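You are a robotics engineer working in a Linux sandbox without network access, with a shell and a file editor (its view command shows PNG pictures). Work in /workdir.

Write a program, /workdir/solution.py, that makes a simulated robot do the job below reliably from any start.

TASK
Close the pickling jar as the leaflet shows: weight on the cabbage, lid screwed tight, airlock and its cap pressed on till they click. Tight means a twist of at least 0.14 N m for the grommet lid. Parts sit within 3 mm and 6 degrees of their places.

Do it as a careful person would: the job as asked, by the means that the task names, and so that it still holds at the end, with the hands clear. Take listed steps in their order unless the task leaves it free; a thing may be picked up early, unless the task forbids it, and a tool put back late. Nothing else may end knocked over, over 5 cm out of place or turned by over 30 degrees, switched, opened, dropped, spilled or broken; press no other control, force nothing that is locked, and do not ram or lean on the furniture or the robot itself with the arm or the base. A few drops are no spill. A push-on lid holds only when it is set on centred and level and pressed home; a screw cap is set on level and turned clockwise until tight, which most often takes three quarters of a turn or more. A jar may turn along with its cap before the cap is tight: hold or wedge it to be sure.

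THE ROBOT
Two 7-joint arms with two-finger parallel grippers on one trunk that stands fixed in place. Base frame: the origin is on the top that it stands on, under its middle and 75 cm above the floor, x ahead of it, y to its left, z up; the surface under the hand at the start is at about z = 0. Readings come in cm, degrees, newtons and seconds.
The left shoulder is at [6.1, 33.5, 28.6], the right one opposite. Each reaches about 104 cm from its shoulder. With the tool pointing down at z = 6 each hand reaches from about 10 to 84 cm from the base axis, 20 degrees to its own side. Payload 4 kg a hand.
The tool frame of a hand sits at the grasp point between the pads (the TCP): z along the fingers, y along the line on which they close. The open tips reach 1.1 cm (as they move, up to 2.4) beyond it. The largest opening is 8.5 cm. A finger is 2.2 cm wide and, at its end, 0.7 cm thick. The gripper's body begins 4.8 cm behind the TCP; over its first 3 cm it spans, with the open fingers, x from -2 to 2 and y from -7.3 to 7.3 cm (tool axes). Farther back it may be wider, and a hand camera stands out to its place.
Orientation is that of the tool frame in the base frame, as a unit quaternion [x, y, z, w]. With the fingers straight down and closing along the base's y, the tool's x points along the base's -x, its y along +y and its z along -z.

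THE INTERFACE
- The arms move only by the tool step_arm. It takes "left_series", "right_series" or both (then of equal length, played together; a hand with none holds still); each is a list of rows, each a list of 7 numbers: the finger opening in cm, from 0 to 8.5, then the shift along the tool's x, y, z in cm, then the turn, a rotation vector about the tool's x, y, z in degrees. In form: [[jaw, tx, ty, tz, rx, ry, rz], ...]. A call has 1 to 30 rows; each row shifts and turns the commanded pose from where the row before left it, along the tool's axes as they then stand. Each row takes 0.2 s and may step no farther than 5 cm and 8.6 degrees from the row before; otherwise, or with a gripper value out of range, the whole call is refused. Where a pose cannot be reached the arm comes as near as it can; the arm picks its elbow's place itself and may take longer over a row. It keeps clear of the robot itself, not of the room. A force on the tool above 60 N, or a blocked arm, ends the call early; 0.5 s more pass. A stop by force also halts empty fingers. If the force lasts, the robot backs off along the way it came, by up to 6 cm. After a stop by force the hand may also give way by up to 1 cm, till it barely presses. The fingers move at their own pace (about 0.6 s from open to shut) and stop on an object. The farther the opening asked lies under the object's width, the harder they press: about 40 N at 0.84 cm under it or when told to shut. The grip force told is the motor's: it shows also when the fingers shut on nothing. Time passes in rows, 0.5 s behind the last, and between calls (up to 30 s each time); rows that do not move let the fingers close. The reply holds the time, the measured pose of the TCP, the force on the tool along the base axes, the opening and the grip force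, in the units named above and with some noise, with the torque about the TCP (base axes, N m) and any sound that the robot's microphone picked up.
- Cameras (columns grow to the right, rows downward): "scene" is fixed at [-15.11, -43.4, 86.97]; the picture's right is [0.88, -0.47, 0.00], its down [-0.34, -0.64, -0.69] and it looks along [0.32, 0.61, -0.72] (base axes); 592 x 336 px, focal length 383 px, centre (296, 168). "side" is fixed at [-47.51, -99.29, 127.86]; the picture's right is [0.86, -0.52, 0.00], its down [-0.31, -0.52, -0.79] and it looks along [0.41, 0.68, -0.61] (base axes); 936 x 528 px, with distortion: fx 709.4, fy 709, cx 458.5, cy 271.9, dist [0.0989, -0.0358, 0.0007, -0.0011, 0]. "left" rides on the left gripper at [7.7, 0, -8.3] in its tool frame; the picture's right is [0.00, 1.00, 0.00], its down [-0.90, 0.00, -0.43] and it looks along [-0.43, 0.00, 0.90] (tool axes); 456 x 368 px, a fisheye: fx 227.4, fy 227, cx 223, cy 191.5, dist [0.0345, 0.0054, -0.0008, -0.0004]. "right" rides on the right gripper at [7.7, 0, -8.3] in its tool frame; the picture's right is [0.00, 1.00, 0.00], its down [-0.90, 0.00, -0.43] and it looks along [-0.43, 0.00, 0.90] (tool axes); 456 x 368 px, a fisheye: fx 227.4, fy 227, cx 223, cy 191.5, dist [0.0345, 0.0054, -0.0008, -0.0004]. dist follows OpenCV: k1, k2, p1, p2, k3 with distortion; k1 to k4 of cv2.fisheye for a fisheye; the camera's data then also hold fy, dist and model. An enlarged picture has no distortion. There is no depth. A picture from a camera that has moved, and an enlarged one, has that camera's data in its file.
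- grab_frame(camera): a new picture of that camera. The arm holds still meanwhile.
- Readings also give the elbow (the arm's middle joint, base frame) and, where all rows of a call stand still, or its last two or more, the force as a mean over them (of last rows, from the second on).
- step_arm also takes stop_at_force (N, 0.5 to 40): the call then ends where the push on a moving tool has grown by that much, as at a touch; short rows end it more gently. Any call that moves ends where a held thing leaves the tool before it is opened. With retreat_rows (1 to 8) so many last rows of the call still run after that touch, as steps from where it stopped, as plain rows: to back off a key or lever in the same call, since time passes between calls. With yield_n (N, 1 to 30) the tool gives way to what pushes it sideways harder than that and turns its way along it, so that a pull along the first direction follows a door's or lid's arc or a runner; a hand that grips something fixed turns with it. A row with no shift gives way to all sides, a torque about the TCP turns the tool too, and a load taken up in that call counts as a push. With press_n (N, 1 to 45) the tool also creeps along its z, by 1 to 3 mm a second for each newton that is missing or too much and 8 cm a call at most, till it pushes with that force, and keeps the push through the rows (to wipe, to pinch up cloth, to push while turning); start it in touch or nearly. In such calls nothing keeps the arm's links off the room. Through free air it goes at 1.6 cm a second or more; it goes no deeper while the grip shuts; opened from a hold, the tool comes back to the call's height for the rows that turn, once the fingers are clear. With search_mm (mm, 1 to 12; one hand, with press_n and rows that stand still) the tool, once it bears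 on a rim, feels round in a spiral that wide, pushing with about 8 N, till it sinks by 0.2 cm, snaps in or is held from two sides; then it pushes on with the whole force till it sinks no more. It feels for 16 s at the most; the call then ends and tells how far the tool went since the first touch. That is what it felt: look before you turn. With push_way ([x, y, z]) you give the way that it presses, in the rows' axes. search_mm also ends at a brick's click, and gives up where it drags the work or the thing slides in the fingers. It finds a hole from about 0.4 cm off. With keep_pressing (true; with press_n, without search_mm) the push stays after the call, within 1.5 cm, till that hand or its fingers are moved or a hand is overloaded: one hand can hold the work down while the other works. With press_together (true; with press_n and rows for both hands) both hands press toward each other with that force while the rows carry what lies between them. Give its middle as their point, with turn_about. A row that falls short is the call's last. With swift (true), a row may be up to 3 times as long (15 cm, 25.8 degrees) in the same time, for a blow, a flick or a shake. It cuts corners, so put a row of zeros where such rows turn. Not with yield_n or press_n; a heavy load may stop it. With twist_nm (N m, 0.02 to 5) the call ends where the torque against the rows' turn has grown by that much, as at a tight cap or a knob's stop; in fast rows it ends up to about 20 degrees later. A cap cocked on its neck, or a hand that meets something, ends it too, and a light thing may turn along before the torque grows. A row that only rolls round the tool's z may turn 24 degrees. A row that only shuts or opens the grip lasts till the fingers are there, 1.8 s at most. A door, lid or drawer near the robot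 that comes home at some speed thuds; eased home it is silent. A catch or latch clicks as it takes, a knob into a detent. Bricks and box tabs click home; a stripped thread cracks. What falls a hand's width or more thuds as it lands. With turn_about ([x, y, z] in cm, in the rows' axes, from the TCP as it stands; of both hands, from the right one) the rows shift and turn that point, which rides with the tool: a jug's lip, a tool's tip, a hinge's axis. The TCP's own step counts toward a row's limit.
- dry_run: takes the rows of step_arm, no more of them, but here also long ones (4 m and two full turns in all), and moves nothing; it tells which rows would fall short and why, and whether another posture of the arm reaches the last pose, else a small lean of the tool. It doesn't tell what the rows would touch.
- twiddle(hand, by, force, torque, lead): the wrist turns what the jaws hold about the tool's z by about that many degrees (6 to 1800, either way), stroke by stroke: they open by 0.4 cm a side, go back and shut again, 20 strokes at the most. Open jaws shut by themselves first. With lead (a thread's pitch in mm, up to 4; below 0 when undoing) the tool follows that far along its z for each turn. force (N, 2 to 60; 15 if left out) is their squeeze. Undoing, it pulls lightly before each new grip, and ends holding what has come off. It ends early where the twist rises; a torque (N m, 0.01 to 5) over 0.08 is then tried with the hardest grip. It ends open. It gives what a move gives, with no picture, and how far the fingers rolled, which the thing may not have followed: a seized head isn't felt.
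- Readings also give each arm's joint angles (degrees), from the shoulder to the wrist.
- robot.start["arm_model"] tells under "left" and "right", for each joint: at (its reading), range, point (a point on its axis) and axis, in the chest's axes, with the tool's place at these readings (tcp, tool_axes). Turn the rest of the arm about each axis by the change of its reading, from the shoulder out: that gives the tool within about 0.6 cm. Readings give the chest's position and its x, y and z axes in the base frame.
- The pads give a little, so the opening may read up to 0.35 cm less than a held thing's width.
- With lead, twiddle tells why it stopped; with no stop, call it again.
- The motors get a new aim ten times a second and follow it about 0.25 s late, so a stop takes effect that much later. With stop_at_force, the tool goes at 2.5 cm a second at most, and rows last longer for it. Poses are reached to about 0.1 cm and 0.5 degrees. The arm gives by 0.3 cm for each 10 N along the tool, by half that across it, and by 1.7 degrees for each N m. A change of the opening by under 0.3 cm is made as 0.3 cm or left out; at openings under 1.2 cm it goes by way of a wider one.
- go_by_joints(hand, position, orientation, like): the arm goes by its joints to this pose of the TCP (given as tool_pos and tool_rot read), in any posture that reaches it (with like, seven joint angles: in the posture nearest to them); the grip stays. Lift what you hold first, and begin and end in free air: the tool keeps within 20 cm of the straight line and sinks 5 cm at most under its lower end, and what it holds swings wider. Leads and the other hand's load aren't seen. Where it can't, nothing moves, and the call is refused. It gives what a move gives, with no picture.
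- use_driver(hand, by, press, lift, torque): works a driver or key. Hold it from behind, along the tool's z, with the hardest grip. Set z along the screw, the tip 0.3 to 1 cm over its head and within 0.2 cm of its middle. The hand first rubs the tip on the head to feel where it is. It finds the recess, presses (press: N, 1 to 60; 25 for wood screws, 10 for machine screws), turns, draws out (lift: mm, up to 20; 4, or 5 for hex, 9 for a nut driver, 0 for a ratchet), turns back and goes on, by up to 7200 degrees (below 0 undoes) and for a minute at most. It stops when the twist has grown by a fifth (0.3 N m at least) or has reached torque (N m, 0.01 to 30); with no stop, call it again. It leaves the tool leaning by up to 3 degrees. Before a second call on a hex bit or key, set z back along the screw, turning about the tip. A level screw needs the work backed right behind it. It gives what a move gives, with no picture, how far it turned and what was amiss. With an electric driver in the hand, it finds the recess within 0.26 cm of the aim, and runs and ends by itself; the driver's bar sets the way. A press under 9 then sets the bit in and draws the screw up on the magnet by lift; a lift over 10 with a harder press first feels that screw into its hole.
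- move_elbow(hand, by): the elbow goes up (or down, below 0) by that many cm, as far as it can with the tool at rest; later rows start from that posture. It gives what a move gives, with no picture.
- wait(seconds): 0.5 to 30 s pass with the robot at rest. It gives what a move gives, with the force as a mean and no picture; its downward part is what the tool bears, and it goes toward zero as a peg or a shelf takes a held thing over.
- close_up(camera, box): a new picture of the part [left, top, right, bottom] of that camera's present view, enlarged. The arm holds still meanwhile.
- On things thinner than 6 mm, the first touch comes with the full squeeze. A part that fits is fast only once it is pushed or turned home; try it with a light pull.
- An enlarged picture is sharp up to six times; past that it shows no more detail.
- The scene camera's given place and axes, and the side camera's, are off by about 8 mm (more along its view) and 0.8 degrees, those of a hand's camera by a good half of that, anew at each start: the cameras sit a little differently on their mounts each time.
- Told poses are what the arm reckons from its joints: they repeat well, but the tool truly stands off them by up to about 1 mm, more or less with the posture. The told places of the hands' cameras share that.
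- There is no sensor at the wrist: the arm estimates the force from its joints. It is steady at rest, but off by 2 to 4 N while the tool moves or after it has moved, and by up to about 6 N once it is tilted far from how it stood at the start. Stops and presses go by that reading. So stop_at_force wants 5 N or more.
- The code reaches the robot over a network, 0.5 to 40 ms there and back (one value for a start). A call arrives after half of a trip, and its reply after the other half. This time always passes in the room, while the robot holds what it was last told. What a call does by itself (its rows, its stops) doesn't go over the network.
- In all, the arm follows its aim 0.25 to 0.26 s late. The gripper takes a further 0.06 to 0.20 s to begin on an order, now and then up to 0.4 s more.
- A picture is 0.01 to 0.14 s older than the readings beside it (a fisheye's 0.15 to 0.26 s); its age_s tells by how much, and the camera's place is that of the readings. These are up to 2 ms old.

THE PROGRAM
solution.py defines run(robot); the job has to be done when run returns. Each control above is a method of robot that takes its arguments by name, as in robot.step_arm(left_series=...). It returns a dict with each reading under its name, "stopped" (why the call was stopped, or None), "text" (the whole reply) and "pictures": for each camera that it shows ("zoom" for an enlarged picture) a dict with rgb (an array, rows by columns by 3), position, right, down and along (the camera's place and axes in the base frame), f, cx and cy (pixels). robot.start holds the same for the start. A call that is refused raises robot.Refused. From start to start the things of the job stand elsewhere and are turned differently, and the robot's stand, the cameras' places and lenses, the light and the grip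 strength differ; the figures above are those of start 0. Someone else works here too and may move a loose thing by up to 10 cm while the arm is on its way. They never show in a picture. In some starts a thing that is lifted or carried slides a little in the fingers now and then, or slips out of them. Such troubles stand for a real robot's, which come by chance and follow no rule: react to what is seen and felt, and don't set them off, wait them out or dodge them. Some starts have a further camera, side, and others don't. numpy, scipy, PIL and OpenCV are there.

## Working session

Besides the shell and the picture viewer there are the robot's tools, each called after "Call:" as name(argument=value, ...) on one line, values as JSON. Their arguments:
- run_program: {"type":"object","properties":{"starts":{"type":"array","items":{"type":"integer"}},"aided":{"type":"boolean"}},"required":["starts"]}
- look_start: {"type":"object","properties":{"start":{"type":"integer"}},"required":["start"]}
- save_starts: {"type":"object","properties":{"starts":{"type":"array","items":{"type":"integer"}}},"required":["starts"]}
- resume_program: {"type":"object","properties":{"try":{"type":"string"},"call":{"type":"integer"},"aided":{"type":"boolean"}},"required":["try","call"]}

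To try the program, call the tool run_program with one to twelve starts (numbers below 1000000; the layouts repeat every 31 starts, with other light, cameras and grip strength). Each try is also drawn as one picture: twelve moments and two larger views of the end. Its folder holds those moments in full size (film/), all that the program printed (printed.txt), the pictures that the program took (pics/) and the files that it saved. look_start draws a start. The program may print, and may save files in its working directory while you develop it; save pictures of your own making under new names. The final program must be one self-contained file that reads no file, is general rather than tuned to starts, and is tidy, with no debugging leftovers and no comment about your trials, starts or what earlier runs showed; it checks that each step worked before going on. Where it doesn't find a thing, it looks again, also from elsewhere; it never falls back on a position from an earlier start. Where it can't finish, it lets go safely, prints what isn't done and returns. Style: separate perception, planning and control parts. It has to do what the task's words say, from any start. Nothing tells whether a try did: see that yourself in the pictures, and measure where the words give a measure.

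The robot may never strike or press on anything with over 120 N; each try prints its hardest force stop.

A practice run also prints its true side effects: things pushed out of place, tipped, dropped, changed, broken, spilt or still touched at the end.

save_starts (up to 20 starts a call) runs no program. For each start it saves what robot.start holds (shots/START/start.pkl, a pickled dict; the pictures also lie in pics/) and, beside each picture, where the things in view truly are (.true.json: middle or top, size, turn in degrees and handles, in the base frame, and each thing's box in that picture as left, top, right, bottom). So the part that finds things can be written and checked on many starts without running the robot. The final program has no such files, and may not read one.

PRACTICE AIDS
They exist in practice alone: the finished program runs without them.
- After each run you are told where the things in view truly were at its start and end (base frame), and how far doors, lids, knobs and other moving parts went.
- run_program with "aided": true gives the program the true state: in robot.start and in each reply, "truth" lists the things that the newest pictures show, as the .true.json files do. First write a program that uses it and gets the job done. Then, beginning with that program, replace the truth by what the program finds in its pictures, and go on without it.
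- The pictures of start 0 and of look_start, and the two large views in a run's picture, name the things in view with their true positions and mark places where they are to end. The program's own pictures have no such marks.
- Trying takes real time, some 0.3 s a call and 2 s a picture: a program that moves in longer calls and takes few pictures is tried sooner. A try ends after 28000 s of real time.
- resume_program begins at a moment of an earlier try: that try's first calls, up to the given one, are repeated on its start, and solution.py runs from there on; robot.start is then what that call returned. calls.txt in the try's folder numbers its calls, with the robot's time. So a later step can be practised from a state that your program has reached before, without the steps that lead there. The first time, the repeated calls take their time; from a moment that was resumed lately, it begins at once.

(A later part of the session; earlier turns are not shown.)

```bash
cd /workdir && cat src/c_see.py
```

```text
# ======================================================================================
# Perception
# ======================================================================================

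CONTRAST = 0.1      # the step in tint that counts as a clear edge


class View:
    """One picture, with the camera that took it."""

    def __init__(self, picture, mount):
        axes = np.array([picture["right"], picture["down"], picture["along"]], float).T
        self.told = Pose(np.array(picture["position"], float), Rotation.from_matrix(axes).as_matrix())
        self.mount = mount
        self.focal = np.array([picture["f"], picture.get("fy", picture["f"])])
        self.centre = np.array([picture["cx"], picture["cy"]]) - 0.5
        self.lens = [*picture["dist"][::-1], 1.0] if picture.get("model") == "fisheye" else None
        self.rgb = np.asarray(picture["rgb"], np.float32)
        self.size = np.array(self.rgb.shape[1::-1])
        self.maps = {}

    @property
    def camera(self):
        return self.mount.correct(self.told)

    def project(self, points):
        local = self.camera.inner(points)
        if self.lens is None:
            return local[..., :2] / np.maximum(local[..., 2:], 1e-3) * self.focal + self.centre
        off_axis = np.arctan2(norm(local[..., :2]), local[..., 2])
        bent = off_axis * np.polyval(self.lens, off_axis ** 2)
        return unit(local[..., :2]) * bent[..., None] * self.focal + self.centre

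    def shows(self, points):
        pixels = self.project(points)
        inside = np.all((pixels > 3) & (pixels < self.size - 4), axis=-1)
        return inside if self.lens is None else inside & (norm(pixels - self.centre) < 235)

    def pixels_per_cm(self, point):
        depth = norm(point - self.camera.origin) if self.lens else self.camera.inner(point)[2]
        return self.focal[0] / max(depth, 1.0)

    def tint(self, name, blur):
        """A map that is high where the picture has a tint."""
        blur = round(max(blur, 0.8), 1)
        if (name, blur) not in self.maps:
            red, green, blue = cv2.split(cv2.GaussianBlur(self.rgb, (0, 0), blur) + 6)
            top = np.maximum(red, np.maximum(green, blue))
            warm, sunny, light = (red - green) / top, (green - blue) / top, np.log(top / 260)
            self.maps[name, blur] = {
                "pale": lambda: 0.3 * light - np.hypot(warm, sunny),
                "teal": lambda: -0.6 * warm,
                "yellow": lambda: 0.7 * sunny - 0.2 * np.abs(warm),
                "red": lambda: 0.6 * warm - 1.3 * np.abs(sunny),
                "purple": lambda: 0.4 * warm - sunny,
                "orange": lambda: 0.4 * (warm + sunny),
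                "tan": lambda: -np.clip(warm, 0, 0.45) - np.clip(0.1 - sunny, 0, 0.1),
                "shade": lambda: 0.5 * np.log(green / 260)}[name]()
        return self.maps[name, blur]

    def read(self, name, blur, pixels):
        flat = pixels.reshape(len(pixels), -1, 2).astype(np.float32)
        values = cv2.remap(self.tint(name, blur), flat, None, cv2.INTER_LINEAR, borderMode=cv2.BORDER_REPLICATE)
        return values.reshape(pixels.shape[:-1])


class Mount:
    """How a hand's camera truly sits, against the place that is told for it."""

    def __init__(self):
        self.error = np.zeros(6)
        self.known = False

    def correct(self, told, error=None):
        error = self.error if error is None else error
        return Pose(told.outer(error[:3]), told.axes @ turn(error[3:]))

    def calibrate(self, sightings, height, slack):
        """From (told camera pose, one point in the camera's frame) pairs and that point's height.

        Returns by how much each sighting is missed.
        """
        def misses(guess):
            miss = np.array([self.correct(told, guess[:6]).inner(guess[6:]) - seen for told, seen in sightings])
            rays = unit(np.array([seen for _, seen in sightings]))
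            return miss - 0.6 * rays * np.sum(miss * rays, axis=1, keepdims=True)

        def residuals(guess):
            return np.concatenate([misses(guess).ravel() / 0.05, guess[:6] / 0.4, [(guess[8] - height) / slack]])

        told, seen = sightings[0]
        guess = least_squares(residuals, [*self.error, *self.correct(told).outer(seen)], loss="soft_l1").x
        self.error = guess[:6]
        return norm(misses(guess))


def entry_depth(place, cylinders, eye, rays, shrink=0.0):
    """How far unit rays from the eye run before they enter one of a part's cylinders."""
    frame = Pose(place.foot, basis(place.axis))
    start, way = frame.inner(eye), rays @ frame.axes + 1e-9
    flat, mixed = norm(way[:, :2]) ** 2, way[:, :2] @ start[:2]
    depth = np.full(len(rays), np.inf)
    for radius, bottom, top, *_ in cylinders:
        root = mixed ** 2 - flat * (start[:2] @ start[:2] - (radius - shrink) ** 2)
        half = np.sqrt(np.maximum(root, 0))
        ends = (np.array([[bottom + shrink], [top - shrink]]) - start[2]) / way[:, 2]
        enter = np.maximum((-mixed - half) / flat, ends.min(axis=0))
        leave = np.minimum((-mixed + half) / flat, ends.max(axis=0))
        depth = np.minimum(depth, np.where((root > 0) & (enter < leave), enter, np.inf))
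    return depth


@dataclass(frozen=True, eq=False)
class Edges:
    """Points on the edges of a part as a camera sees them. Normals point out of the tint."""
    points: np.ndarray
    normals: np.ndarray
    tints: np.ndarray


def visible_edges(part, place, eye, covered):
    """The outlines of a part's tints, and its inner edges (tint "shade")."""
    points, normals, tints = [], [], []
    for radius, bottom, top, tint in part.looks:
        count = int(16 + 16 * radius)
        rims = np.vstack([place.circle(radius, bottom, count), place.circle(radius, top, count)])
        tangents = np.cross(place.axis, rims - place.foot)
        spots, ways = [rims], [tangents]
        distance, level = place.polar(eye)
        if distance > radius:
            toward = (eye - place.at(level)) / distance
            heights = np.arange(bottom + 0.15, top, 0.25)[:, None]
            for side in (-1, 1):
                spoke = toward * radius / distance + side * np.cross(place.axis, toward) * np.sqrt(1 - (radius / distance) ** 2)
                spots.append(place.at(heights) + radius * spoke)
                ways.append(np.tile(place.axis, (len(heights), 1)))
        spots, ways = np.vstack(spots), unit(np.vstack(ways))
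        rays = unit(spots - eye)
        across = np.cross(rays, ways)
        shown = (norm(across) > 0.3) & (entry_depth(place, part.looks, eye, rays, 0.01) > norm(spots - eye) - 0.1)
        across = unit(across)
        alike = [look for look in part.looks if look[3] == tint]
        plus, minus = (np.isfinite(entry_depth(place, alike, eye, unit(spots + sign * 0.12 * across - eye)))
                       for sign in (1, -1))
        inner = plus & minus & (place.polar(spots)[1] > bottom + 0.01) & (part is not JAR)
        shown &= (plus != minus) | inner
        points.append(spots[shown])
        normals.append(np.where(plus[:, None], -across, across)[shown])
        tints.append(np.where(inner, "shade", tint)[shown])
    points, normals, tints = np.vstack(points), np.vstack(normals), np.concatenate(tints)
    free = ~covered(points)
    return Edges(points[free], normals[free], tints[free])


@dataclass(frozen=True, eq=False)
class Guess:
    """A place to begin a fit from, and how far the part may be off it along the given axes."""
    place: Place
    axes: np.ndarray
    shift: tuple
    swing: tuple


@dataclass(frozen=True, eq=False)
class Fit:
    place: Place
    quality: float      # the share of the outline that the picture bears out
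    score: float        # the same, with inner edges and the sharpness of the match counted in
    view: View

    def shows(self, part):
        """Whether the match is good enough to take it for that part; glass has weak edges."""
        return self.quality > (0.4 if part is JAR else 0.7)


class Fitter:
    """Fits the outline of a part to one picture."""

    def __init__(self, view, part, covered):
        self.view, self.part = view, part
        self.covered = lambda points: covered(points) | ~view.shows(points)
        self.eye = view.camera.origin

    def steps(self, edges, offsets, span, shifts=np.zeros((1, 2))):
        """Drop in tint across each edge point, at offsets along its normal or for shifts in pixels."""
        view, spots = self.view, edges.points[:, None] + offsets[:, None] * edges.normals[:, None]
        blur = 0.4 * span * view.pixels_per_cm(edges.points.mean(axis=0))
        inner, outer = (view.project(spots + sign * span * edges.normals[:, None]) + shifts for sign in (-1, 1))
        drops = np.zeros(inner.shape[:2])
        for tint in set(edges.tints):
            rows = edges.tints == tint
            drops[rows] = view.read(tint, blur, inner[rows]) - view.read(tint, blur, outer[rows])
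        return np.where(edges.tints[:, None] == "shade", np.abs(drops), drops) / CONTRAST

    def slide(self, guess, reach):
        """The guess moved along its first two axes to where its outline fits best, with a score."""
        edges = visible_edges(self.part, guess.place, self.eye, self.covered)
        rows = edges.tints != "shade"
        if rows.sum() < 12:
            return -1.0, guess
        edges = Edges(edges.points[rows], edges.normals[rows], edges.tints[rows])
        ticks = np.arange(-reach, reach + 0.01, 0.25)
        moves = np.array(list(itertools.product(ticks, ticks))) @ guess.axes[:, :2].T
        middle = self.part.middle(guess.place)
        shifts = self.view.project(middle + moves) - self.view.project(middle)
        scores = np.tanh(self.steps(edges, np.zeros(1), 0.25, shifts) / 1.5).mean(axis=0)
        best = np.argmax(scores - 0.03 * norm(moves) / max(reach, 1))
        return scores[best], replace(guess, place=Place(guess.place.foot + moves[best], guess.place.axis))

    def refine(self, guess):
        """Draw the outline onto the nearest edges, held back by what the guess allows."""
        part, place = self.part, guess.place
        grain = max(0.06, 1.6 / self.view.pixels_per_cm(part.middle(place)))
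        stiffness = np.zeros((6, 6))
        stiffness[:3, :3] = guess.axes.T / np.array(guess.shift)[:, None]
        stiffness[3:, 3:] = guess.axes.T / np.radians(guess.swing)[:, None]
        for window in (0.6, 0.5, 0.35, 0.25, 0.2, 0.15, 0.15):
            edges = visible_edges(part, place, self.eye, self.covered)
            outline = edges.tints != "shade"
            if outline.sum() < 12:
                return Fit(place, 0.0, 0.0, self.view)
            offsets = np.linspace(-window, window, 25)
            drops = self.steps(edges, offsets, max(grain, window / 4))
            summits = drops >= cv2.dilate(drops, np.ones((1, 5), np.uint8))
            liked = summits * np.tanh(np.maximum(drops, 0)) * np.exp(-0.5 * (offsets / (0.7 * window)) ** 2)
            peak = np.abs(offsets - offsets[liked.argmax(axis=1)][:, None]) <= 1.5 * grain
            height = np.where(peak, drops, 0).max(axis=1)
            crest = np.maximum(np.where(peak, drops, 0) - 0.6 * height[:, None], 0) + 1e-9
            found = crest @ offsets / crest.sum(axis=1)
            strength = np.clip(height, 0, 1)
            middle = part.middle(place)
            slopes = np.hstack([edges.normals, np.cross(edges.points - middle, edges.normals)])
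            strayed = np.concatenate([middle - part.middle(guess.place), np.cross(guess.place.axis, place.axis)])
            change = np.zeros(6)
            for spread in (window, window / 2, window / 4):
                weights = strength * np.where(outline, 1, 0.3) / (1 + ((found - slopes @ change) / spread) ** 2)
                weights = np.sqrt(weights / len(weights)) / 0.012
                change = np.linalg.lstsq(np.vstack([slopes * weights[:, None], stiffness]),
                                         np.concatenate([found * weights, -stiffness @ strayed]), rcond=None)[0]
            axis = turn(np.degrees(change[3:])) @ place.axis
            place = Place(middle + change[:3] - axis * part.height / 2, axis)
        miss = np.abs(found - slopes @ change)
        clear = np.clip(2 * height, 0, 1)
        sharp = clear * np.exp(-0.5 * (miss / 0.05) ** 2)
        return Fit(place, (clear * (miss < 0.11))[outline].mean(),
                   np.average(sharp, weights=np.where(outline, 1, 0.5)), self.view)

    def best(self, guesses, reach):
        slid = sorted((self.slide(guess, reach) for guess in guesses), key=lambda entry: -entry[0])
        return max((self.refine(guess) for _, guess in slid[:4]), key=lambda fit: fit.score)


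def resting_guesses(bench, part, spot, slack):
    """The ways in which a part can rest with its middle over a spot; slack is the doubt in height."""
    def guess(axis, height, swing, doubt=slack):
        middle = np.array([*spot[:2], height])
        return Guess(Place(middle - axis * part.height / 2, axis), np.eye(3), (3, 3, doubt), swing)

    local = bench.board.inner(spot)[:2]
    outside = np.abs(local) - BOARD_HALF
    floors = [floor for floor, possible in ((BOARD_TOP, outside.max() < 1.5), (0.0, outside.max() > -0.5)) if possible]
    guesses = [guess(UP, floor + part.height / 2, (0.5, 0.5, 1)) for floor in floors]
    if part in (CUP, BELL):
        guesses += [guess(heading(azimuth), floor + part.radius, (3, 3, 30))
                    for floor in floors for azimuth in range(0, 360, 15)]
    side = np.argmax(outside)
    if part is not JAR and -1 < outside[side] < part.extent:
        outward = bench.board.axes[:, side] * np.sign(local[side])
        if part in (CUP, BELL):
            guesses += [guess(unit(turn(azimuth * UP) @ outward - 0.25 * UP) * sign, 0.6 + part.radius, (8, 8, 30), 0.5)
                        for sign in (1, -1) for azimuth in range(-60, 61, 20)]
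        else:
            tilt = np.arcsin(BOARD_TOP / (part.radius + 0.6))
            axis = np.cos(tilt) * UP + np.sin(tilt) * outward
            guesses.append(guess(axis, part.radius * np.sin(tilt) + axis[2] * part.height / 2, (4, 4, 1), 0.3))
    return guesses


def bench_map(view, tint, height, step):
    """A tint as seen from above on a level plane, with the grid points and which of them are in view."""
    xs, ys = np.arange(0, 62, step), np.arange(-90, 70, step)
    grid = np.stack(np.broadcast_arrays(xs[:, None], ys, height), axis=-1)
    pixels = view.project(grid)
    return view.read(tint, 0.8, pixels), grid, view.shows(grid) & (pixels[..., 1] < 225)


def find_board(view):
    """The best match of the board's rectangle in a picture from above: score and pose."""
    step = 0.25
    tan, grid, shown = bench_map(view, "tan", BOARD_TOP, step)
    slopes = [np.clip(cv2.Sobel(cv2.GaussianBlur(tan, (0, 0), 1.2), -1, *order) / 0.25, -1, 1) * shown
              for order in ((0, 1), (1, 0))]
    share = np.linspace(-0.95, 0.95, 30)
    rim = [(np.roll([sign, along], side) * BOARD_HALF, side, sign)
           for side in (0, 1) for sign in (-1, 1) for along in share]
    margin = 120
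    padded = np.pad(slopes, ((0, 0), (margin, margin), (margin, margin)))
    best = (-1.0, None)
    for yaw in np.arange(-12, 12.1, 0.5):
        axes, total = turn(yaw * UP), np.zeros(tan.shape, np.float32)
        for point, side, sign in rim:
            row, column = margin + np.round(axes[:2, :2] @ point / step).astype(int)
            total -= sign * padded[side, row:row + tan.shape[0], column:column + tan.shape[1]]
        cell = np.unravel_index(total.argmax(), total.shape)
        if total[cell] / len(rim) > best[0]:
            best = (total[cell] / len(rim), Pose(grid[cell] * [1, 1, 0], axes))
    return best


def find_blobs(view, bench, part, count):
    """Spots on the bench where a patch of a part's tint and size stands out."""
    radius, bottom, top, tint = part.looks[0]
    step = 0.4
    height = BOARD_TOP + (top - 2 if part is JAR else min(radius, top / 2 + 0.3))
    values, grid, shown = bench_map(view, tint, height, step)

    def disc(size):
        return cv2.getStructuringElement(cv2.MORPH_ELLIPSE, (2 * int(size / step) + 1,) * 2)

    values = cv2.morphologyEx(cv2.GaussianBlur(values, (0, 0), 0.7), cv2.MORPH_CLOSE, disc(0.4 * radius))
    patches = cv2.morphologyEx(values, cv2.MORPH_OPEN, disc(0.62 * radius))
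    patches = cv2.GaussianBlur(patches - cv2.morphologyEx(patches, cv2.MORPH_OPEN, disc(radius + 1.6)), (0, 0), 0.5 * radius / step)
    points = grid.reshape(-1, 3)
    patches[~shown | (bench.fixture_distance(points * [1, 1, 0] + 2 * UP) < 0).reshape(shown.shape)] = 0
    peaks = np.flatnonzero((patches == cv2.dilate(patches, disc(2.5))) & (patches > 0.03))
    return points[peaks[np.argsort(-patches.ravel()[peaks])][:count]]


class Eye:
    """The camera on one hand: measures parts on the bench, on the jar and in the fingers."""

    def __init__(self, robot, hand, bench):
        self.robot, self.hand, self.bench = robot, hand, bench
        self.mount = Mount()
        self.whole = View(robot.start["pictures"][hand.side], self.mount)

    def overview(self):
        self.hand.rest()
        return View(self.robot.grab_frame(camera=self.hand.side)["pictures"][self.hand.side], self.mount)

    def close_up(self, centre, radius):
        """An enlarged picture of what lies within a radius of a point; None if that is out of view."""
        self.hand.rest()
        whole, pose = self.whole, self.hand.pose
        whole.told = Pose(pose.outer(CAMERA.origin), pose.axes @ CAMERA.axes)
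        if not whole.shows(centre):
            return None
        pixels = whole.project(Place(centre, unit(centre - whole.camera.origin)).circle(1.1 * radius, 0, 12))
        middle, half = (pixels.max(axis=0) + pixels.min(axis=0)) / 2, max(np.ptp(pixels, axis=0).max() / 2, 32)
        box = np.clip([middle - half, middle + half], 0, whole.size).astype(int)
        return View(self.robot.close_up(camera=self.hand.side, box=box.ravel().tolist())["pictures"]["zoom"], self.mount)

    def fitter(self, view, part):
        """A fitter that leaves out what the fingers and the other parts hide."""
        hand, eye = self.hand, view.camera.origin
        pose, load = hand.pose, hand.load
        others = [(other, place) for other, place in self.bench.places.items()
                  if other is not part and other is not (load and load.part)]

        def covered(points):
            hidden = is_hidden(pose.inner(eye), pose.inner(points), hand.width, None if load and load.part is part else load)
            for other, place in others:
                if (part, other) not in ((WEIGHT, JAR), (BELL, CUP)) or place.polar(points)[0].min() > other.radius:
                    hidden |= entry_depth(place, other.looks, eye, unit(points - eye), -0.1) < norm(points - eye) - 0.4
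            return hidden

        return Fitter(view, part, covered)

    def measure(self, part, guesses, reach):
        view = self.close_up(part.middle(guesses[0].place), part.extent + reach + 0.5)
        return self.fitter(view, part).best(guesses, reach) if view else Fit(guesses[0].place, 0.0, 0.0, None)

    def resting(self, part, spot, reach=2.5):
        """A part that rests on the bench within reach of a spot."""
        return self.measure(part, resting_guesses(self.bench, part, spot, 0.04 if self.mount.known else 0.5), reach)

    def near(self, part, place, slack, swing=0.7, reach=1.5):
        """A part that stands near a place; slack and swing are the doubts in its height and its tilt."""
        return self.measure(part, [Guess(place, np.eye(3), (3, 3, slack), (swing, swing, 1))], reach)

    def search(self, view, part):
        """The best fit of a part among the likely spots of an overview, or None."""
        fits = []
        for spot in find_blobs(view, self.bench, part, 5):
            if all(other is part or other.distance(place, spot[None]) > 0 for other, place in self.bench.places.items()):
                fits.append(self.resting(part, spot))
                if fits[-1].quality > (0.6 if part is JAR else 0.9):
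                    break
        best = max(fits, key=lambda fit: fit.quality, default=None)
        return best if best and best.shows(part) else None

    def held(self):
        """The part in the fingers, which may have slid or swung between the pads."""
        self.hand.rest()
        pose, load = self.hand.pose, self.hand.load
        place, axes = load.place.carried_by(pose), pose.axes[:, [0, 2, 1]]
        view = self.close_up(load.part.middle(place), load.part.extent + 1.5)
        fitter = self.fitter(view, load.part)
        fit = fitter.refine(Guess(place, axes, (0.25, 0.25, 0.04), (1, 1, 3)))
        if fit.quality < 0.85:
            pivot, guesses = pose.outer((0, 0, tip_reach(load.width) - 0.8)), []
            for swing in (0, 7, -7, 15, -15, 25, -25, 40, -40):
                rotation = turn(swing * pose.axes[:, 1])
                swung = Place(pivot + rotation @ (place.foot - pivot), rotation @ place.axis)
                guesses.append(Guess(swung, axes, (1, 1, 0.04), (2, 2, 10)))
            fit = max(fit, fitter.best(guesses, 1.5), key=lambda entry: entry.score)
        return fit
```

```bash
cd /workdir && cat src/d_plan.py
```

```text
# ======================================================================================
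# Planning
# ======================================================================================

TRAVEL_HEIGHT = 33.0    # hand and load stay above this while the arm goes by its joints


class Arm:
    """Kinematics of one arm: a shoulder and a wrist of three joints each, and an elbow."""
    REACH = (25.0, 72.0)

    def __init__(self, start, side):
        model = start["arm_model"][side]
        chest = Pose(np.array(start["chest position"]), np.array(start["chest axes"]).T)
        self.side = side
        self.known = self.joints = np.array(model["at"])
        self.limits = np.array(model["range"]) + [4, -4]
        self.points = chest.outer(model["point"])
        self.joint_axes = unit(np.array(model["axis"]) @ chest.axes.T)
        self.tool = Pose(chest.outer(model["tcp"]), chest.axes @ np.array(model["tool_axes"]).T)
        self.upright, points, axes = self.forward(np.zeros(7))
        self.signs = np.sign(axes[:, 1] + axes[:, 2])
        self.shoulder = np.array([*points[0, :2], points[1, 2]])
        self.links = np.diff([*points[[1, 3, 5], 2], self.upright.origin[2]])

    def forward(self, joints):
        """The tool's pose, and a point on and the direction of each joint's axis."""
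        frame, points, axes = Pose(np.zeros(3), np.eye(3)), [], []
        for point, axis, change in zip(self.points, self.joint_axes, joints - self.known):
            points.append(frame.outer(point))
            axes.append(frame.axes @ axis)
            frame = frame.turned(turn(axes[-1] * change), points[-1])
        return Pose(frame.outer(self.tool.origin), frame.axes @ self.tool.axes), np.array(points), np.array(axes)

    def stretch(self, pose):
        return pose.origin - self.links[2] * pose.axes[:, 2] - self.shoulder

    def reaches(self, pose):
        return self.REACH[0] < norm(self.stretch(pose)) < self.REACH[1]

    def climb(self, pose, rise):
        """Poses that lead up by some height, bent toward or away from the shoulder where the reach ends."""
        poses = []
        for height in np.linspace(0, rise, 1 + int(np.ceil(max(rise, 0) / 7)))[1:]:
            stretch = self.stretch(pose) + height * UP
            level = stretch * [1, 1, 0]
            near, far = np.sqrt(np.maximum(np.add(self.REACH, (1, -1)) ** 2 - stretch[2] ** 2, 0))
            poses.append(pose.shifted(height * UP + unit(level) * np.clip(norm(level), near, far) - level))
        return poses

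    def postures(self, pose, swivel):
        """Joint angles within the limits that reach a pose, with the elbow swung out by swivel."""
        upper, lower, _ = self.links
        stretch = self.stretch(pose)
        span, way = norm(stretch), unit(stretch)
        along = (upper ** 2 - lower ** 2 + span ** 2) / (2 * span)
        elbow = along * way + np.sqrt(upper ** 2 - along ** 2) * turn(swivel * way) @ unit(UP - way * way[2])
        found = []
        for flip in (1, -1):
            first, second = self._bearing(elbow, flip)
            frame = turn(first * UP) @ turn(second * LEFT)
            third, fourth = self._bearing((stretch - elbow) @ frame, 1)
            rest = (frame @ turn(third * UP) @ turn(fourth * LEFT)).T @ pose.axes @ self.upright.axes.T
            for twist in (1, -1):
                fifth, sixth = self._bearing(rest[:, 2], twist)
                seventh = np.degrees(np.arctan2(twist * rest[2, 1], -twist * rest[2, 0]))
                found.append(self.signs * [first, second, third, fourth, fifth, sixth, seventh])
        return [joints for joints in found if self.slack(joints) > 0]

    @staticmethod
    def _bearing(way, sign):
        return np.degrees([np.arctan2(sign * way[1], sign * way[0]), sign * np.arctan2(norm(way[:2]), way[2])])

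    def slack(self, joints):
        return min((joints - self.limits[:, 0]).min(), (self.limits[:, 1] - joints).min())

    def follow(self, poses):
        """The easiest unbroken series of postures along poses, with its cost, or None."""
        spans = [norm(self.stretch(pose)) for pose in poses]
        spare = min(min(spans) - self.REACH[0], self.REACH[1] - max(spans))
        if spare < 0:
            return None
        for swivel in (0, 20, -20, 40, -40):
            choices, paths = [self.postures(pose, swivel) for pose in poses], []
            for first in choices[0] if all(choices) else []:
                path = [first]
                for choice in choices[1:]:
                    path.append(min(choice, key=lambda joints: np.abs(joints - path[-1]).sum()))
                path = np.array(path)
                if np.abs(np.diff(path[:, 4:], axis=0)).max(initial=0) < 40:
                    cost = (abs(swivel) / 25 + max(0, 3 - spare) / 2 + np.abs(path[:, [2, 4]]).max() / 100
                            + max(0, 20 - self.slack(path)) / 15 + max(0, 25 - np.abs(path[:, 5]).min()) / 10
                            + np.abs(first - self.joints).max() / 400)
                    paths.append((cost, path))
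            if paths:
                return min(paths, key=lambda entry: entry[0])
        return None

    def balls(self, joints):
        """The forearm and the wrist as balls in the base frame."""
        points = self.forward(joints)[1]
        return np.column_stack([np.linspace(points[3], points[5], 8), np.full(8, 6.5)])


class Bench:
    """What is known of the surroundings: the board, the parts, and the zones to keep out of."""

    def __init__(self):
        self.board = None
        self.places = {}

    def floor(self, point):
        """Height of the surface under a point."""
        on_board = self.board is None or np.all(np.abs(self.board.inner(point)[:2]) < BOARD_HALF)
        return BOARD_TOP if on_board else 0.0

    def floor_distance(self, points):
        board = box_distance(self.board.inner(points).T, (*-BOARD_HALF, -5), (*BOARD_HALF, BOARD_TOP))
        return np.minimum(points[:, 2], board)

    def fixture_distance(self, points):
        """Distance to the robot's stand, to the leaflet behind the board and to the rest of the table."""
        across, along, height = self.board.inner(points).T
        leaflet = np.maximum(0.94 * (BOARD_HALF[0] + 1 - across) + 0.34 * height, height - 28)
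        beyond = np.maximum(BOARD_HALF[1] + 21 - np.abs(along), height - 31)
        mirrored = np.column_stack([points[:, 0], np.abs(points[:, 1]), points[:, 2]])
        return np.min([leaflet, beyond,
                       box_distance((norm(points[:, :2]), height), (-5, -5), (5, 8.7)),
                       box_distance(points.T, (-11.5, -2.7, 8.5), (7.8, 2.7, 10.4)),
                       line_distance(points, (0, 0, 10), (-24, 0, 90)) - 2.5,
                       line_distance(mirrored, (6, 33, 0), (6, 33, 30)) - 4.7,
                       norm(mirrored - (6, 33, 28)) - 7.0,
                       SOCKET.distance(Place(self.board.outer(SOCKET_AT), UP), points)], axis=0)

    def clearance(self, balls, apart_from=None, floor=True):
        """The gap left between balls and the surroundings."""
        points = balls[:, :3]
        gaps = self.fixture_distance(points)
        if floor:
            gaps = np.minimum(gaps, self.floor_distance(points))
        for part, place in self.places.items():
            near = norm(points - part.middle(place)) < part.extent + balls[:, 3] + 3
            if part is not apart_from and near.any():
                gaps[near] = np.minimum(gaps[near], part.distance(place, points[near]))
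        return (gaps - balls[:, 3]).min()


def placed_balls(poses, balls):
    return np.vstack([np.column_stack([pose.outer(balls[:, :3]), balls[:, 3]]) for pose in poses])


def body_balls(width, load=None):
    hand = hand_balls(round(width, 1))
    return hand if load is None else np.vstack([hand, load.balls()])


def lowest_point(pose, width, load):
    balls = placed_balls([pose], body_balls(width, load))
    return (balls[:, 2] - balls[:, 3]).min()


def filled_in(poses, length=2.5):
    return poses[:1] + [step for a, b in zip(poses, poses[1:]) for step in a.steps_to(b, length, 15.0)]


def over(start, goal):
    """From one pose to another: first up, then across, then down."""
    rise = goal.origin[2] - start.origin[2]
    return [start.shifted(rise * UP) if rise > 0 else goal.shifted(-rise * UP), goal]


@dataclass(frozen=True, eq=False)
class Route:
    """Poses to go through, the first of them in free air."""
    arm: Arm
    poses: list
    lead: list          # the way down to them from the travelling height
    joints: np.ndarray  # the posture in which to begin that way
    cost: float


@dataclass(frozen=True)
class Grasp:
    """How a part is taken: where along it, and at what tilt of the fingers against its axis."""
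    part: Part
    hold: Hold
    tilt: float
    skew: float = 0.0   # a lying part may be met at a slant

    @property
    def span(self):
        """The opening at which the pads meet the part."""
        skew = np.radians(abs(self.skew))
        return (self.hold.width + 2.2 * np.sin(skew)) / np.cos(skew)

    @property
    def opening(self):
        return min(self.span + self.hold.play, OPEN)

    def pose(self, place, azimuth):
        axes = tool_axes(azimuth, self.tilt, place.axis)
        tilt = np.radians(abs(self.tilt))
        centre = place.at(self.hold.lowest + self.hold.reach * np.cos(tilt) + 1.1 * np.sin(tilt))
        pose = Pose(centre + (self.hold.reach - tip_reach(self.hold.width)) * axes[:, 2], axes)
        return pose.turned(turn(self.skew * UP), centre)

    def load(self):
        place = Place(np.zeros(3), UP)
        return Load(self.part, place.seen_from(replace(self, skew=0).pose(place, 0)), self.hold.width)


def cheapest(options, check, count=1):
    """The best results of check over (cost, option) pairs, which are tried in order of their cost."""
    found = []
    for cost, option in sorted(options, key=lambda entry: entry[0]):
        if len(found) >= count + 9 or (len(found) >= count and cost + 0.7 > found[count - 1][0]):
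            break
        route = check(option)
        if route is not None:
            found.append((cost + route.cost, option, route))
            found.sort(key=lambda entry: entry[0])
    return [(option, replace(route, cost=cost)) for cost, option, route in found[:count]]


class Planner:
    """Finds grasps, viewpoints and routes that the arm can reach and that touch nothing."""

    def __init__(self, bench):
        self.bench = bench

    def route(self, arm, poses, width, load=None, wanted=1.0, beyond=()):
        """Check a series of poses; those beyond it only have to be in reach. None if it cannot be done."""
        hand = body_balls(width)
        if not all(map(arm.reaches, poses)) or self.bench.clearance(placed_balls(poses[-1:], hand)) < 0:
            return None
        lead = [*arm.climb(poses[0], TRAVEL_HEIGHT - lowest_point(poses[0], width, load))[::-1], poses[0]]
        dense = filled_in(lead + poses[1:])
        balls = placed_balls(dense, hand)
        if self.bench.clearance(balls) < 0:
            return None
        if load and self.bench.clearance(placed_balls(dense, load.balls()), load.part, False) < -0.25:
            return None
        followed = arm.follow(dense + filled_in([poses[-1], *beyond])[1:])
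        if followed is None:
            return None
        cost, path = followed
        gap = self.bench.clearance(np.vstack([balls[balls[:, 3] > 0.3], *map(arm.balls, path[::-3])]))
        return Route(arm, poses, lead, path[0], cost + 2 * max(0, wanted - gap) / wanted) if gap > 0 else None

    def crossings(self, arm, start, goal, width, load):
        """Ways on straight lines from one pose to another, the lowest first."""
        ends = [(pose, lowest_point(pose, width, load)) for pose in (start, goal)]
        for level in np.arange(max(height for _, height in ends), TRAVEL_HEIGHT + 4, 4.0):
            up, down = ([pose, *arm.climb(pose, level - height)] for pose, height in ends)
            across = filled_in([up[-1], down[-1]])
            if (self.bench.clearance(placed_balls(across, body_balls(width, load))) > 1.0
                    and arm.follow(filled_in(up + down[::-1]))):
                yield up[1:] + down[::-1]

    def deliveries(self, arm, load, count=1):
        """Routes that bring a held part straight down onto its seat, or as near as it may be let go."""
        part = load.part
        seat = self.bench.places[JAR].raised(part.seat)

        def check(azimuth):
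            pose = load.pose_for(seat, azimuth)
            for drop in np.arange(0, part.drop + 0.01, 0.15):
                if self.bench.clearance(placed_balls([pose.shifted(drop * UP)], body_balls(load.width + 1))) > 0:
                    poses = [pose.shifted(height * UP) for height in (part.entry + 1.5, drop)]
                    route = self.route(arm, poses, load.width + 1, wanted=1.5)
                    return route and replace(route, cost=route.cost + drop)
            return None

        return [route for _, route in cheapest([(0, 140 * i) for i in range(18)], check, count)]

    def set_downs(self, arm, load, count=1):
        """Routes that put a held part down on a free spot of the board."""
        part, bench = load.part, self.bench
        rests = [(0, UP, 0.0)] if part is not CUP else []
        if part in (CUP, BELL):
            rests += [(1, axis, part.radius) for axis in (LEFT, -LEFT, -AHEAD, AHEAD)]
        options = []
        for across, along in itertools.product((-7, -2, 3, 8), range(-20, 21, 5)):
            spot = bench.board.outer((across, along, BOARD_TOP))
            room = bench.clearance(np.array([[*spot[:2], 3.0, part.extent]]), part, False)
            cramp = max(0, 9 - room) / 2 + max(0, 30 - norm((spot - arm.shoulder)[:2])) / 8
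            for (cost, axis, height), azimuth in itertools.product(rests if room > 2 else [], range(0, 360, 30)):
                place = Place(spot + height * UP - (axis * part.height / 2 if height else 0), axis)
                pose = load.pose_for(place, azimuth)
                options.append((cost + cramp + (angle(pose.axes[:, 2], -UP) / 40) ** 2, pose))
        found = cheapest(options, lambda pose: self.route(arm, [pose.shifted(3 * UP), pose], load.width + 2, load), count)
        return [route for _, route in found]

    def pickups(self, arms, part, holds, skews, onward, count=3):
        """Ways to take a part from which onward(arm, load) finds a route: (grasp, route) pairs."""
        place, known = self.bench.places[part], {}

        def check(option):
            arm, grasp, azimuth, slanting = option
            key, pose = (arm, grasp.hold, grasp.tilt), grasp.pose(place, azimuth)
            start = pose.shifted(6 * (-pose.axes[:, 2] if slanting else UP))
            if known.get(key) == [] or not arm.reaches(pose) or not self.fits_round(grasp, start, pose):
                return None
            route = self.route(arm, [start, pose], grasp.opening, grasp.load())
            if route and key not in known:
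                known[key] = onward(arm, grasp.load())
            return replace(route, cost=route.cost + known[key][0].cost) if route and known[key] else None

        options = []
        tilts = (0, 5, 10, 15, 20, 27, 35, 45, 55, 65, 73, 81, 90, 99, 107, 115, 125)
        for tilt, azimuth in itertools.product({*tilts, *(-tilt for tilt in tilts)}, range(0, 360, 10)):
            axes = tool_axes(azimuth, tilt, place.axis)
            lean, roll = angle(axes[:, 2], -UP), abs(angle(axes[:, 1], UP) - 90)
            if lean < 60 and roll < 35:
                for hold, skew, (arm, extra) in itertools.product(holds, skews, arms):
                    cost = extra + hold.cost + roll / 12 + (lean / 35) ** 2 + abs(tilt) / 30 + abs(skew) / 10
                    options += [(cost + 0.3 * slanting, (arm, Grasp(part, hold, tilt, skew), azimuth, slanting))
                                for slanting in range(1 + (lean > 8))]
        return [(option[1], route) for option, route in cheapest(options, check, count)]

    def to_the_jar(self, arms, part):
        """Ways to take a part so that it can be put in its place."""
        return self.pickups(arms, part, part.holds, (0,), self.deliveries)

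    def into_the_open(self, arms, part):
        """Ways to take a part that is hard to get at, only to put it down where there is more room."""
        skews = (0, 15, -15, 28, -28, 40, -40) if self.bench.places[part].tilt > 60 else (0,)
        return self.pickups(arms, part, part.rough_holds or part.holds, skews, self.set_downs)

    def fits_round(self, grasp, start, pose):
        """Whether the open fingers get round the part, and close, without meeting anything."""
        closed = placed_balls([pose], body_balls(grasp.hold.width))
        return (self.bench.clearance(closed, grasp.part) > 0
                and self.bench.clearance(placed_balls(start.steps_to(pose, 1.0, 15.0)[2:], body_balls(grasp.opening))) > 0)

    def viewpoint(self, arm, part, choices, width, load=None, distance=22.0, then=()):
        """A route from a pose in which the hand's camera sees a part clearly, on through further poses.

        choices lists (cost, tool axes).
        """
        place = self.bench.places[part]
        skin, middle = part.skin(place), place.at(part.height * 0.6)
        others = [(other, there) for other, there in self.bench.places.items() if norm((there.foot - place.foot)[:2]) > 2]

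        def check(pose):
            rays = unit(CAMERA.inner(pose.inner(skin)))
            if (np.any(np.abs(rays[:, :2]) > (0.8, 0.7))
                    or is_hidden(CAMERA.origin, pose.inner(skin), width, load).mean() > 0.03
                    or self.bench.clearance(placed_balls([pose], body_balls(width, load))) < 1.2):
                return None
            poses = [pose, *over(pose, then[0])] if then else [pose]
            route = self.route(arm, poses, width, load, 1.0 if then else 3.0, then[1:])
            if route is None:
                return None
            eye = pose.outer(CAMERA.origin)
            rays = (eye + (skin - eye) * np.linspace(0.2, 0.95, 24)[:, None, None]).reshape(-1, 3)
            gaps = np.min([self.bench.fixture_distance(rays), *(other.distance(there, rays) for other, there in others)], axis=0)
            blocked = (gaps < 0).reshape(24, -1).any(axis=0).mean()
            return replace(route, poses=poses + list(then[1:]), cost=route.cost + 10 * blocked) if blocked < 0.4 else None

        options, best_slant = [], 36 if part is JAR else 18
        for (cost, axes), upward, sideways, extra in itertools.product(choices, (0, 9, 18, 27), (0, -20, 20, -36, 36), (0, 6, 12, 20)):
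            way = axes @ CAMERA.axes @ turn(upward * AHEAD) @ turn(sideways * LEFT) @ UP
            slant = angle(way, -UP)
            if slant < 62:
                pose = Pose(middle - (distance + extra) * way - axes @ CAMERA.origin, axes)
                options.append((cost + extra / 6 + abs(sideways) / 30 + ((slant - best_slant) / 18) ** 2, pose))
        found = cheapest(options, check)
        return found[0][1] if found else None

    def from_above(self, arms, part, hold, sweeps=(0,), count=3):
        """Ways to meet a part on the jar from above and turn clockwise by a sweep: (grasp, sweep, route)."""
        place = self.bench.places[part]

        def check(option):
            arm, grasp, azimuth, sweep = option
            poses = [grasp.pose(place, azimuth - turned) for turned in range(0, sweep + 1, 15)]
            return self.route(arm, [poses[0].shifted(3.5 * UP), *poses], grasp.opening, wanted=2.0)

        options = [(extra + abs(tilt) / 4 + (max(sweeps) - sweep) / 40, (arm, Grasp(part, hold, tilt), azimuth, sweep))
                   for arm, extra in arms for tilt in (0, 5, -5, 10, -10, 20, -20, 30, -30)
                   for sweep in sweeps for azimuth in range(0, 360, 30)]
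        return [(option[1], option[3], route) for option, route in cheapest(options, check, count)]

    def swing_is_clear(self, arm, goal, width, load):
        """Whether hand and load stay clear while the joints go evenly to a posture."""
        poses = [arm.forward(joints)[0] for joints in np.linspace(arm.joints, goal, 25)]
        return self.bench.clearance(placed_balls(poses, body_balls(width, load))) > 0.5
```

```bash
cd /workdir && cat src/e_ctl.py src/dev_log.py build.sh lg.sh lib.py
```

```text
# ======================================================================================
# Control
# ======================================================================================

class Trouble(Exception):
    """A step did not go as it should."""


class Hand:
    """Moves one arm and its gripper, and reads what they feel."""

    def __init__(self, robot, side, planner):
        self.robot, self.side, self.planner = robot, side, planner
        self.arm = Arm(robot.start, side)
        self.eye = Eye(robot, self, planner.bench)
        self.reply = robot.start
        self.jaw = OPEN
        self.load = None
        self.settled = True
        self.parked = False
        self.pushing = False
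        self.clicked = False
        self.way_out = None

    def reading(self, name):
        return np.array(self.reply[f"{self.side}_{name}"], float)

    @property
    def pose(self):
        return Pose(self.reading("tool_pos"), Rotation.from_quat(self.reading("tool_rot")).as_matrix())

    @property
    def width(self):
        return float(self.reading("gripper_width"))

    @property
    def load_place(self):
        return self.load.place.carried_by(self.pose)

    def call(self, control, **arguments):
        """Use one of the robot's controls, and note what was heard and whether the load is still there."""
        self.reply, self.settled = control(**arguments), False
        self.arm.joints = self.reading("joint angles")
        sounds = " ".join(line for line in self.reply["text"].splitlines() if line.startswith("heard"))
        self.clicked |= "snap" in sounds or "click" in sounds
        if self.load and self.width < self.load.width - 0.45:
            part, self.load = self.load.part, None
            raise Trouble(f"the {part.name} is no longer in the fingers")
        return not self.reply["stopped"]

    def rest(self):
        """Let the arm settle, unless it has done so since it last moved."""
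        if not self.settled:
            self.call(self.robot.wait, seconds=0.5)
            self.settled = True

    def run_rows(self, rows, **options):
        """Play rows; True if they ran to their end."""
        return all(self.call(self.robot.step_arm, **{f"{self.side}_series": rows[first:first + 30]}, **options)
                   for first in range(0, len(rows), 30))

    def rows(self, goals, length=4.0, degrees=8.0):
        rows, pose = [], self.pose
        for goal in goals:
            for step in pose.steps_to(goal, length, degrees):
                shift, roll = pose.inner(step.origin), turn_vector(pose.axes.T @ step.axes)
                rows.append([self.jaw, *map(float, shift), *map(float, roll)])
                pose = step
        return rows

    def still(self, count):
        return [[self.jaw, 0, 0, 0, 0, 0, 0]] * count

    def can_follow(self, goals):
        answer = self.robot.dry_run(**{f"{self.side}_series": self.rows(goals, 100.0, 30.0)[:30]})
        return not answer.get(f"{self.side} hand would fall short")

    def move(self, *goals, length=3.0):
        """Go through poses in free air."""
        if not self.run_rows(self.rows(goals, length)) or norm(self.pose.origin - goals[-1].origin) > 0.6:
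            self.rest()
            raise Trouble(f"the {self.side} hand did not get where it was sent")

    def feel(self, goal, length, force=6.0):
        """Go slowly toward a pose; True if something was met on the way."""
        for _ in range(4):
            before = self.pose.origin
            if self.run_rows(self.rows([goal], length), stop_at_force=force):
                return norm(self.pose.origin - goal.origin) > 0.5
            if norm(self.pose.origin - before) < 0.15:
                break
        return True

    def set_jaw(self, width):
        if abs(width - self.jaw) > 0.01:
            self.jaw = float(width)
            self.run_rows(self.still(2))

    def grip(self, grasp):
        """Close on a part; the opening tells whether it is there."""
        load = grasp.load()
        self.set_jaw(max(load.width - 1.0, 0))
        if not load.width - 0.4 < self.width < grasp.span + 0.4:
            self.release(2.0)
            raise Trouble(f"the fingers did not close on the {load.part.name}")
        self.load = load

    def press(self, force, rows, **options):
        """Push straight down with a force while the rows play."""
        self.pushing = True
        return self.run_rows(rows, press_n=force, push_way=(-UP @ self.pose.axes).tolist(), **options)

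    def ease(self):
        """Take the push off, so that the hand does not sink when it lets go."""
        if self.pushing:
            self.press(3, self.still(12))
            self.pushing = False

    def release(self, clearance):
        self.ease()
        width, self.load = self.width, None
        self.set_jaw(min(width + clearance, OPEN))

    def twist(self, pivot, degrees, force, **options):
        """Turn clockwise about the upright through a point while pressing down; True if it ran to its end."""
        turns = np.linspace(0, -degrees, 1 + int(np.ceil(degrees / 5)))[1:]
        rows = self.rows([self.pose.turned(turn(step * UP), pivot) for step in turns])
        return self.press(force, rows + self.still(2 if degrees < 10 else 0), **options)

    def back_out(self):
        """Take any push off, and go back the way the hand came in."""
        self.ease()
        way_out, self.way_out = self.way_out, None
        if way_out:
            self.run_rows(self.rows([way_out], 1.5))

    def rise(self, height=TRAVEL_HEIGHT):
        self.back_out()
        missing = height - lowest_point(self.pose, self.width, self.load)
        if missing > 0.7:
            self.run_rows(self.rows(self.arm.climb(self.pose, missing)))

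    def swing(self, pose, joints):
        """Go by the joints to a pose in free air; False if the robot will not."""
        self.parked = False
        try:
            return self.call(self.robot.go_by_joints, hand=self.side, position=pose.origin.tolist(),
                             orientation=Rotation.from_matrix(pose.axes).as_quat().tolist(), like=joints.tolist())
        except self.robot.Refused:
            return False

    def go_high(self, position):
        pose = Pose(np.array(position, float), tool_axes(0, 0))
        followed = self.arm.follow([pose])
        return followed is not None and self.swing(pose, followed[1][0])

    def go_home(self):
        return self.go_high((32, 0.7 * self.arm.shoulder[1], 45))

    def park(self):
        """Stand by, high up and to the arm's own side."""
        if not self.parked:
            spot = (22, 2 * self.arm.shoulder[1], 50)
            self.rise(TRAVEL_HEIGHT + 6)
            self.parked = self.go_high(spot) or (self.go_home() and self.go_high(spot))

    def enter(self, route):
        """Travel to the first pose of a route; False if the arm cannot get there or cannot follow it.

        A load goes low and on straight lines where that is possible.
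        """
        self.back_out()
        crossings = self.planner.crossings(self.arm, self.pose, route.poses[0], self.width, self.load) if self.load else []
        way = next((poses for poses in crossings if self.can_follow(poses + route.poses[1:])), None)
        if way is None:
            self.rise()
            way, joints = route.lead, route.joints
            if not (self.planner.swing_is_clear(self.arm, joints, self.width, self.load) and self.swing(way[0], joints)):
                if not (self.go_home() and (self.swing(way[0].shifted(6 * UP), joints) or self.swing(way[0], joints))):
                    return False
            if not self.can_follow(way + route.poses[1:]):
                return False
        self.move(*way)
        return True

# ---- dev logging (never in the final file)
import time as _t, pickle as _pk
np.set_printoptions(precision=2,suppress=True,linewidth=200)
_N={JAR:'pickling jar',WEIGHT:'pickle weight',LID:'grommet lid',CUP:'airlock cup',BELL:'float bell',CAP:'vent cap'}
_F=open('log.txt','w');_T={};_S={'n':0,'clock':0,'t0':_t.time()}
def _log(*a): print('%6.1f %4.0f #%d'%(_S['clock'],_t.time()-_S['t0'],_S['n']),*a,file=_F,flush=True)
class _R:
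    def __init__(s,r): s.r=r;s.start=r.start;s.Refused=r.Refused;_T.update({t['name']:t for t in r.start.get('truth',[])})
    def __getattr__(s,n):
        def call(**k):
            _S['n']+=1
            try: a=getattr(s.r,n)(**k)
            except s.Refused as e: _log('  REFUSED',n,str(e)[:200]);raise
            _S['clock']=a.get('clock',_S['clock'])
            for t in a.get('truth',[]) or []:
                o=_T.get(t['name'])
                if o and t['name'] in _N.values() and n in('close_up','grab_frame') and norm(np.subtract(o['centre'],t['centre']))>1 and max(o['centre'][2],t['centre'][2])<9: _log('  TRUTH MOVED',t['name'],o['centre'],t['centre'])
                _T[t['name']]=t
            ex=[l[:90] for l in a['text'].splitlines() if l.startswith(('heard','stopped','the '))]
            if n=='step_arm' and (ex or len(k)>1):
                h='left' if 'left_series' in k else 'right'
                _log('    step',len(k[h+'_series']),{x:y for x,y in k.items() if 'series' not in x and x!='push_way'},a[h+'_tool_pos'],'F',a[h+'_wrist_force'],'T',a[h+'_torque'][2],'w',a[h+'_gripper_width'],ex or '')
            elif ex or (n=='dry_run' and any('short' in x and a[x] for x in a)): _log('    ',n,ex or a['text'][:300])
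            return a
        return call
_K=[]
def _fitlog(tag,eye,part,f):
    t=_T.get(_N[part]);e=''
    if t: e='err %s true tilt %s'%(part.middle(f.place)-t['centre'],t.get('tilt'))+(' offjar %s'%(np.subtract(t['centre'],_T[_N[JAR]]['centre'])[:2]) if t['centre'][2]>10 else '')
    _log('   fit',tag,part.name,'q%.2f s%.2f'%(f.quality,f.score),f.place.foot,'t%.1f'%f.place.tilt,e,eye.hand.side[0],eye.hand.arm.joints.round().astype(int).tolist())
    if f.view is not None:
        ed=visible_edges(part,f.place,f.view.camera.origin,eye.fitter(f.view,part).covered);im=f.view.rgb[...,::-1].astype(np.uint8).copy()
        for p,tt in zip(f.view.project(ed.points),ed.tints): cv2.circle(im,(int(p[0]*16),int(p[1]*16)),16,(255,0,0) if tt=='shade' else (0,255,0),-1,cv2.LINE_AA,4)
        h=eye.hand;v=f.view
        _K.append(dict(n=_S['n'],tag=tag,part=part.name,rgb=cv2.imencode('.png',v.rgb.astype(np.uint8))[1],told=(v.told.origin,v.told.axes),focal=v.focal,centre=v.centre,error=v.mount.error.copy(),known=v.mount.known,pose=(h.pose.origin,h.pose.axes),width=h.width,side=h.side,joints=h.arm.joints,
          load=h.load and (h.load.part.name,h.load.place.foot,h.load.place.axis,h.load.width),places={p.name:(q.foot,q.axis) for p,q in eye.bench.places.items()},board=(eye.bench.board.origin,eye.bench.board.axes),fit=(f.place.foot,f.place.axis,f.quality),truth=t,all={k:(x['centre'],x.get('tilt')) for k,x in _T.items() if k in _N.values()},seated=[p.name for p in _S['job'].seated]))
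        cv2.imwrite('fit%03d_%s_%s.jpg'%(_S['n'],tag,part.name.split()[-1]),im)
def _wrap(c,n,after=None,before=None):
    f=getattr(c,n)
    def g(s,*a,**k):
        if before: before(s,*a,**k)
        t=_t.time();r=f(s,*a,**k)
        if after: after(s,r,_t.time()-t,*a,**k)
        return r
    setattr(c,n,g)
_wrap(Eye,'measure',lambda s,r,t,part,*a,**k:_fitlog('see',s,part,r))
_wrap(Eye,'held',lambda s,r,t:_fitlog('held',s,s.hand.load.part,r))
_wrap(Mount,'calibrate',lambda s,r,t,*a:_log('  calib',s.error,r))
_wrap(Planner,'pickups',lambda s,r,t,arms,p,h,k,on,*a:_log(' pickups',p.name,on.__name__,'%.0fs'%t,[(ro.arm.side,g.hold.width,g.tilt,g.skew,round(float(ro.cost),1)) for g,ro in r]))
_wrap(Planner,'from_above',lambda s,r,t,*a:_log(' from_above','%.0fs'%t,[(ro.arm.side,g.tilt,sw,round(float(ro.cost),1)) for g,sw,ro in r]))
_wrap(Planner,'viewpoint',lambda s,r,t,arm,p,*a,**k:_log('  viewpoint',p.name,'%.1fs'%t,r and round(r.cost,1)) if r is None or t>3 else 0)
_wrap(Hand,'enter',lambda s,r,t,ro:0 if r else _log('  enter failed',ro.poses[0].origin))
_wrap(Hand,'grip',lambda s,r,t,l:_log('  grip',s.side,l.part.name,s.width,s.pose.origin))
_wrap(Job,'stroke',lambda s,r,t,*a:_log('  stroke twist %.2f lid z %.2f'%(r,s.bench.places[LID].foot[2])))
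_wrap(Job,'let_go',before=lambda s,h,*a:_log('  let go',h.load.part.name,'off %.2f'%s.standing_off(h)))
_wrap(Job,'attempt',before=lambda s,st:_log('STEP',getattr(st,'__name__',None) or st.args[0].name))
_wrap(Job,'do',before=lambda s:_S.update(job=s))
_wrap(Hand,'move',lambda s,r,t,*g,**k:_log('    move err',s.pose.origin-g[-1].origin) if s.load or norm(s.pose.origin-g[-1].origin)>.2 else 0)
_wrap(Hand,'swing',lambda s,r,t,*g:_log('    swing with load',r) if s.load else 0)
_init=Trouble.__init__
def _ti(s,*a): _log('TROUBLE',*a);_init(s,*a)
Trouble.__init__=_ti
_run=run
def run(robot):
    try: _run(_R(robot));_log('END')
    except Exception:
        import traceback;_log('CRASH',traceback.format_exc())
    finally: _pk.dump(_K,open('fits.pkl','wb'))
#!/bin/sh
cd /workdir; cat src/a_geo.py src/b_parts.py src/c_see.py src/d_plan.py src/e_ctl.py src/f_job.py > solution.py
for x in "$@"; do cat src/dev_$x.py >> solution.py; done
python3 -c "import ast;ast.parse(open('/workdir/solution.py').read())"
#!/bin/sh
# lg.sh RUN FROM TO : compact log
awk -v a=${2:-0} -v b=${3:-99999} '{n=substr($3,2)+0; if(n>=a && n<=b) print}' /workdir/runs/$1/log.txt | sed -e "s/stopped in row \([0-9]*\) ([a-z]* hand): the \([a-z]*\).*/stop \1 \2/" -e "s/'stop_at_force'/saf/" -e 's/  */ /g' | cut -c1-${4:-170}
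import os
os.environ['OMP_NUM_THREADS']=os.environ['OPENBLAS_NUM_THREADS']='1'
exec(compile(''.join(open('/workdir/src/'+f).read() for f in('a_geo.py','b_parts.py','c_see.py','d_plan.py')),'all','exec'))
from dview import load
from mont import mont
import time,sys,pickle,re
np.set_printoptions(precision=2,suppress=True,linewidth=170)
NAMES={JAR:'pickling jar',WEIGHT:'pickle weight',LID:'grommet lid',CUP:'airlock cup',BELL:'float bell',CAP:'vent cap'}
BYNAME={n:p for p,n in NAMES.items()}
nothing=lambda p:np.zeros(len(p),bool)
def draw(view,part,place,covered=nothing,size=456):
    e=visible_edges(part,place,view.camera.origin,covered);im=view.rgb[...,::-1].astype(np.uint8).copy()
    for p,t in zip(view.project(e.points),e.tints): cv2.circle(im,(int(p[0]*16),int(p[1]*16)),18,(255,0,0) if t=='shade' else (0,255,0),-1,cv2.LINE_AA,4)
    return im
import glob
BY={p.name:p for p in PARTS}
def fits(pat):
    for f in sorted(glob.glob(f'/workdir/runs/{pat}/fits.pkl')):
        for e in pickle.load(open(f,'rb')):
            e['run']=f.split('/')[-2].replace('_start','s');e['P']=BY[e['part']];e['Pose']=Pose(*e['pose']);yield e
def view_of(e,error=None):
    m=Mount();m.error=e['error'] if error is None else error;m.known=e['known'];o,A=e['told']
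    return View(dict(rgb=cv2.imdecode(e['rgb'],1),position=o,right=A[:,0],down=A[:,1],along=A[:,2],f=e['focal'][0],fy=e['focal'][1],cx=e['centre'][0]+.5,cy=e['centre'][1]+.5),m)
class FakeHand:
    def __init__(s,e):
        s.side=e['side'];s.pose=e['Pose'];s.width=e['width'];l=e['load'];s.load=l and Load(BY[l[0]],Place(l[1],l[2]),l[3])
def eye_of(e,error=None):
    E=Eye.__new__(Eye);E.hand=FakeHand(e);E.bench=Bench();E.bench.board=Pose(*e['board']);E.bench.places={BY[n]:Place(*q) for n,q in e['places'].items()}
    v=view_of(e,error);E.mount=v.mount;E.close_up=lambda *a:v;return E
```

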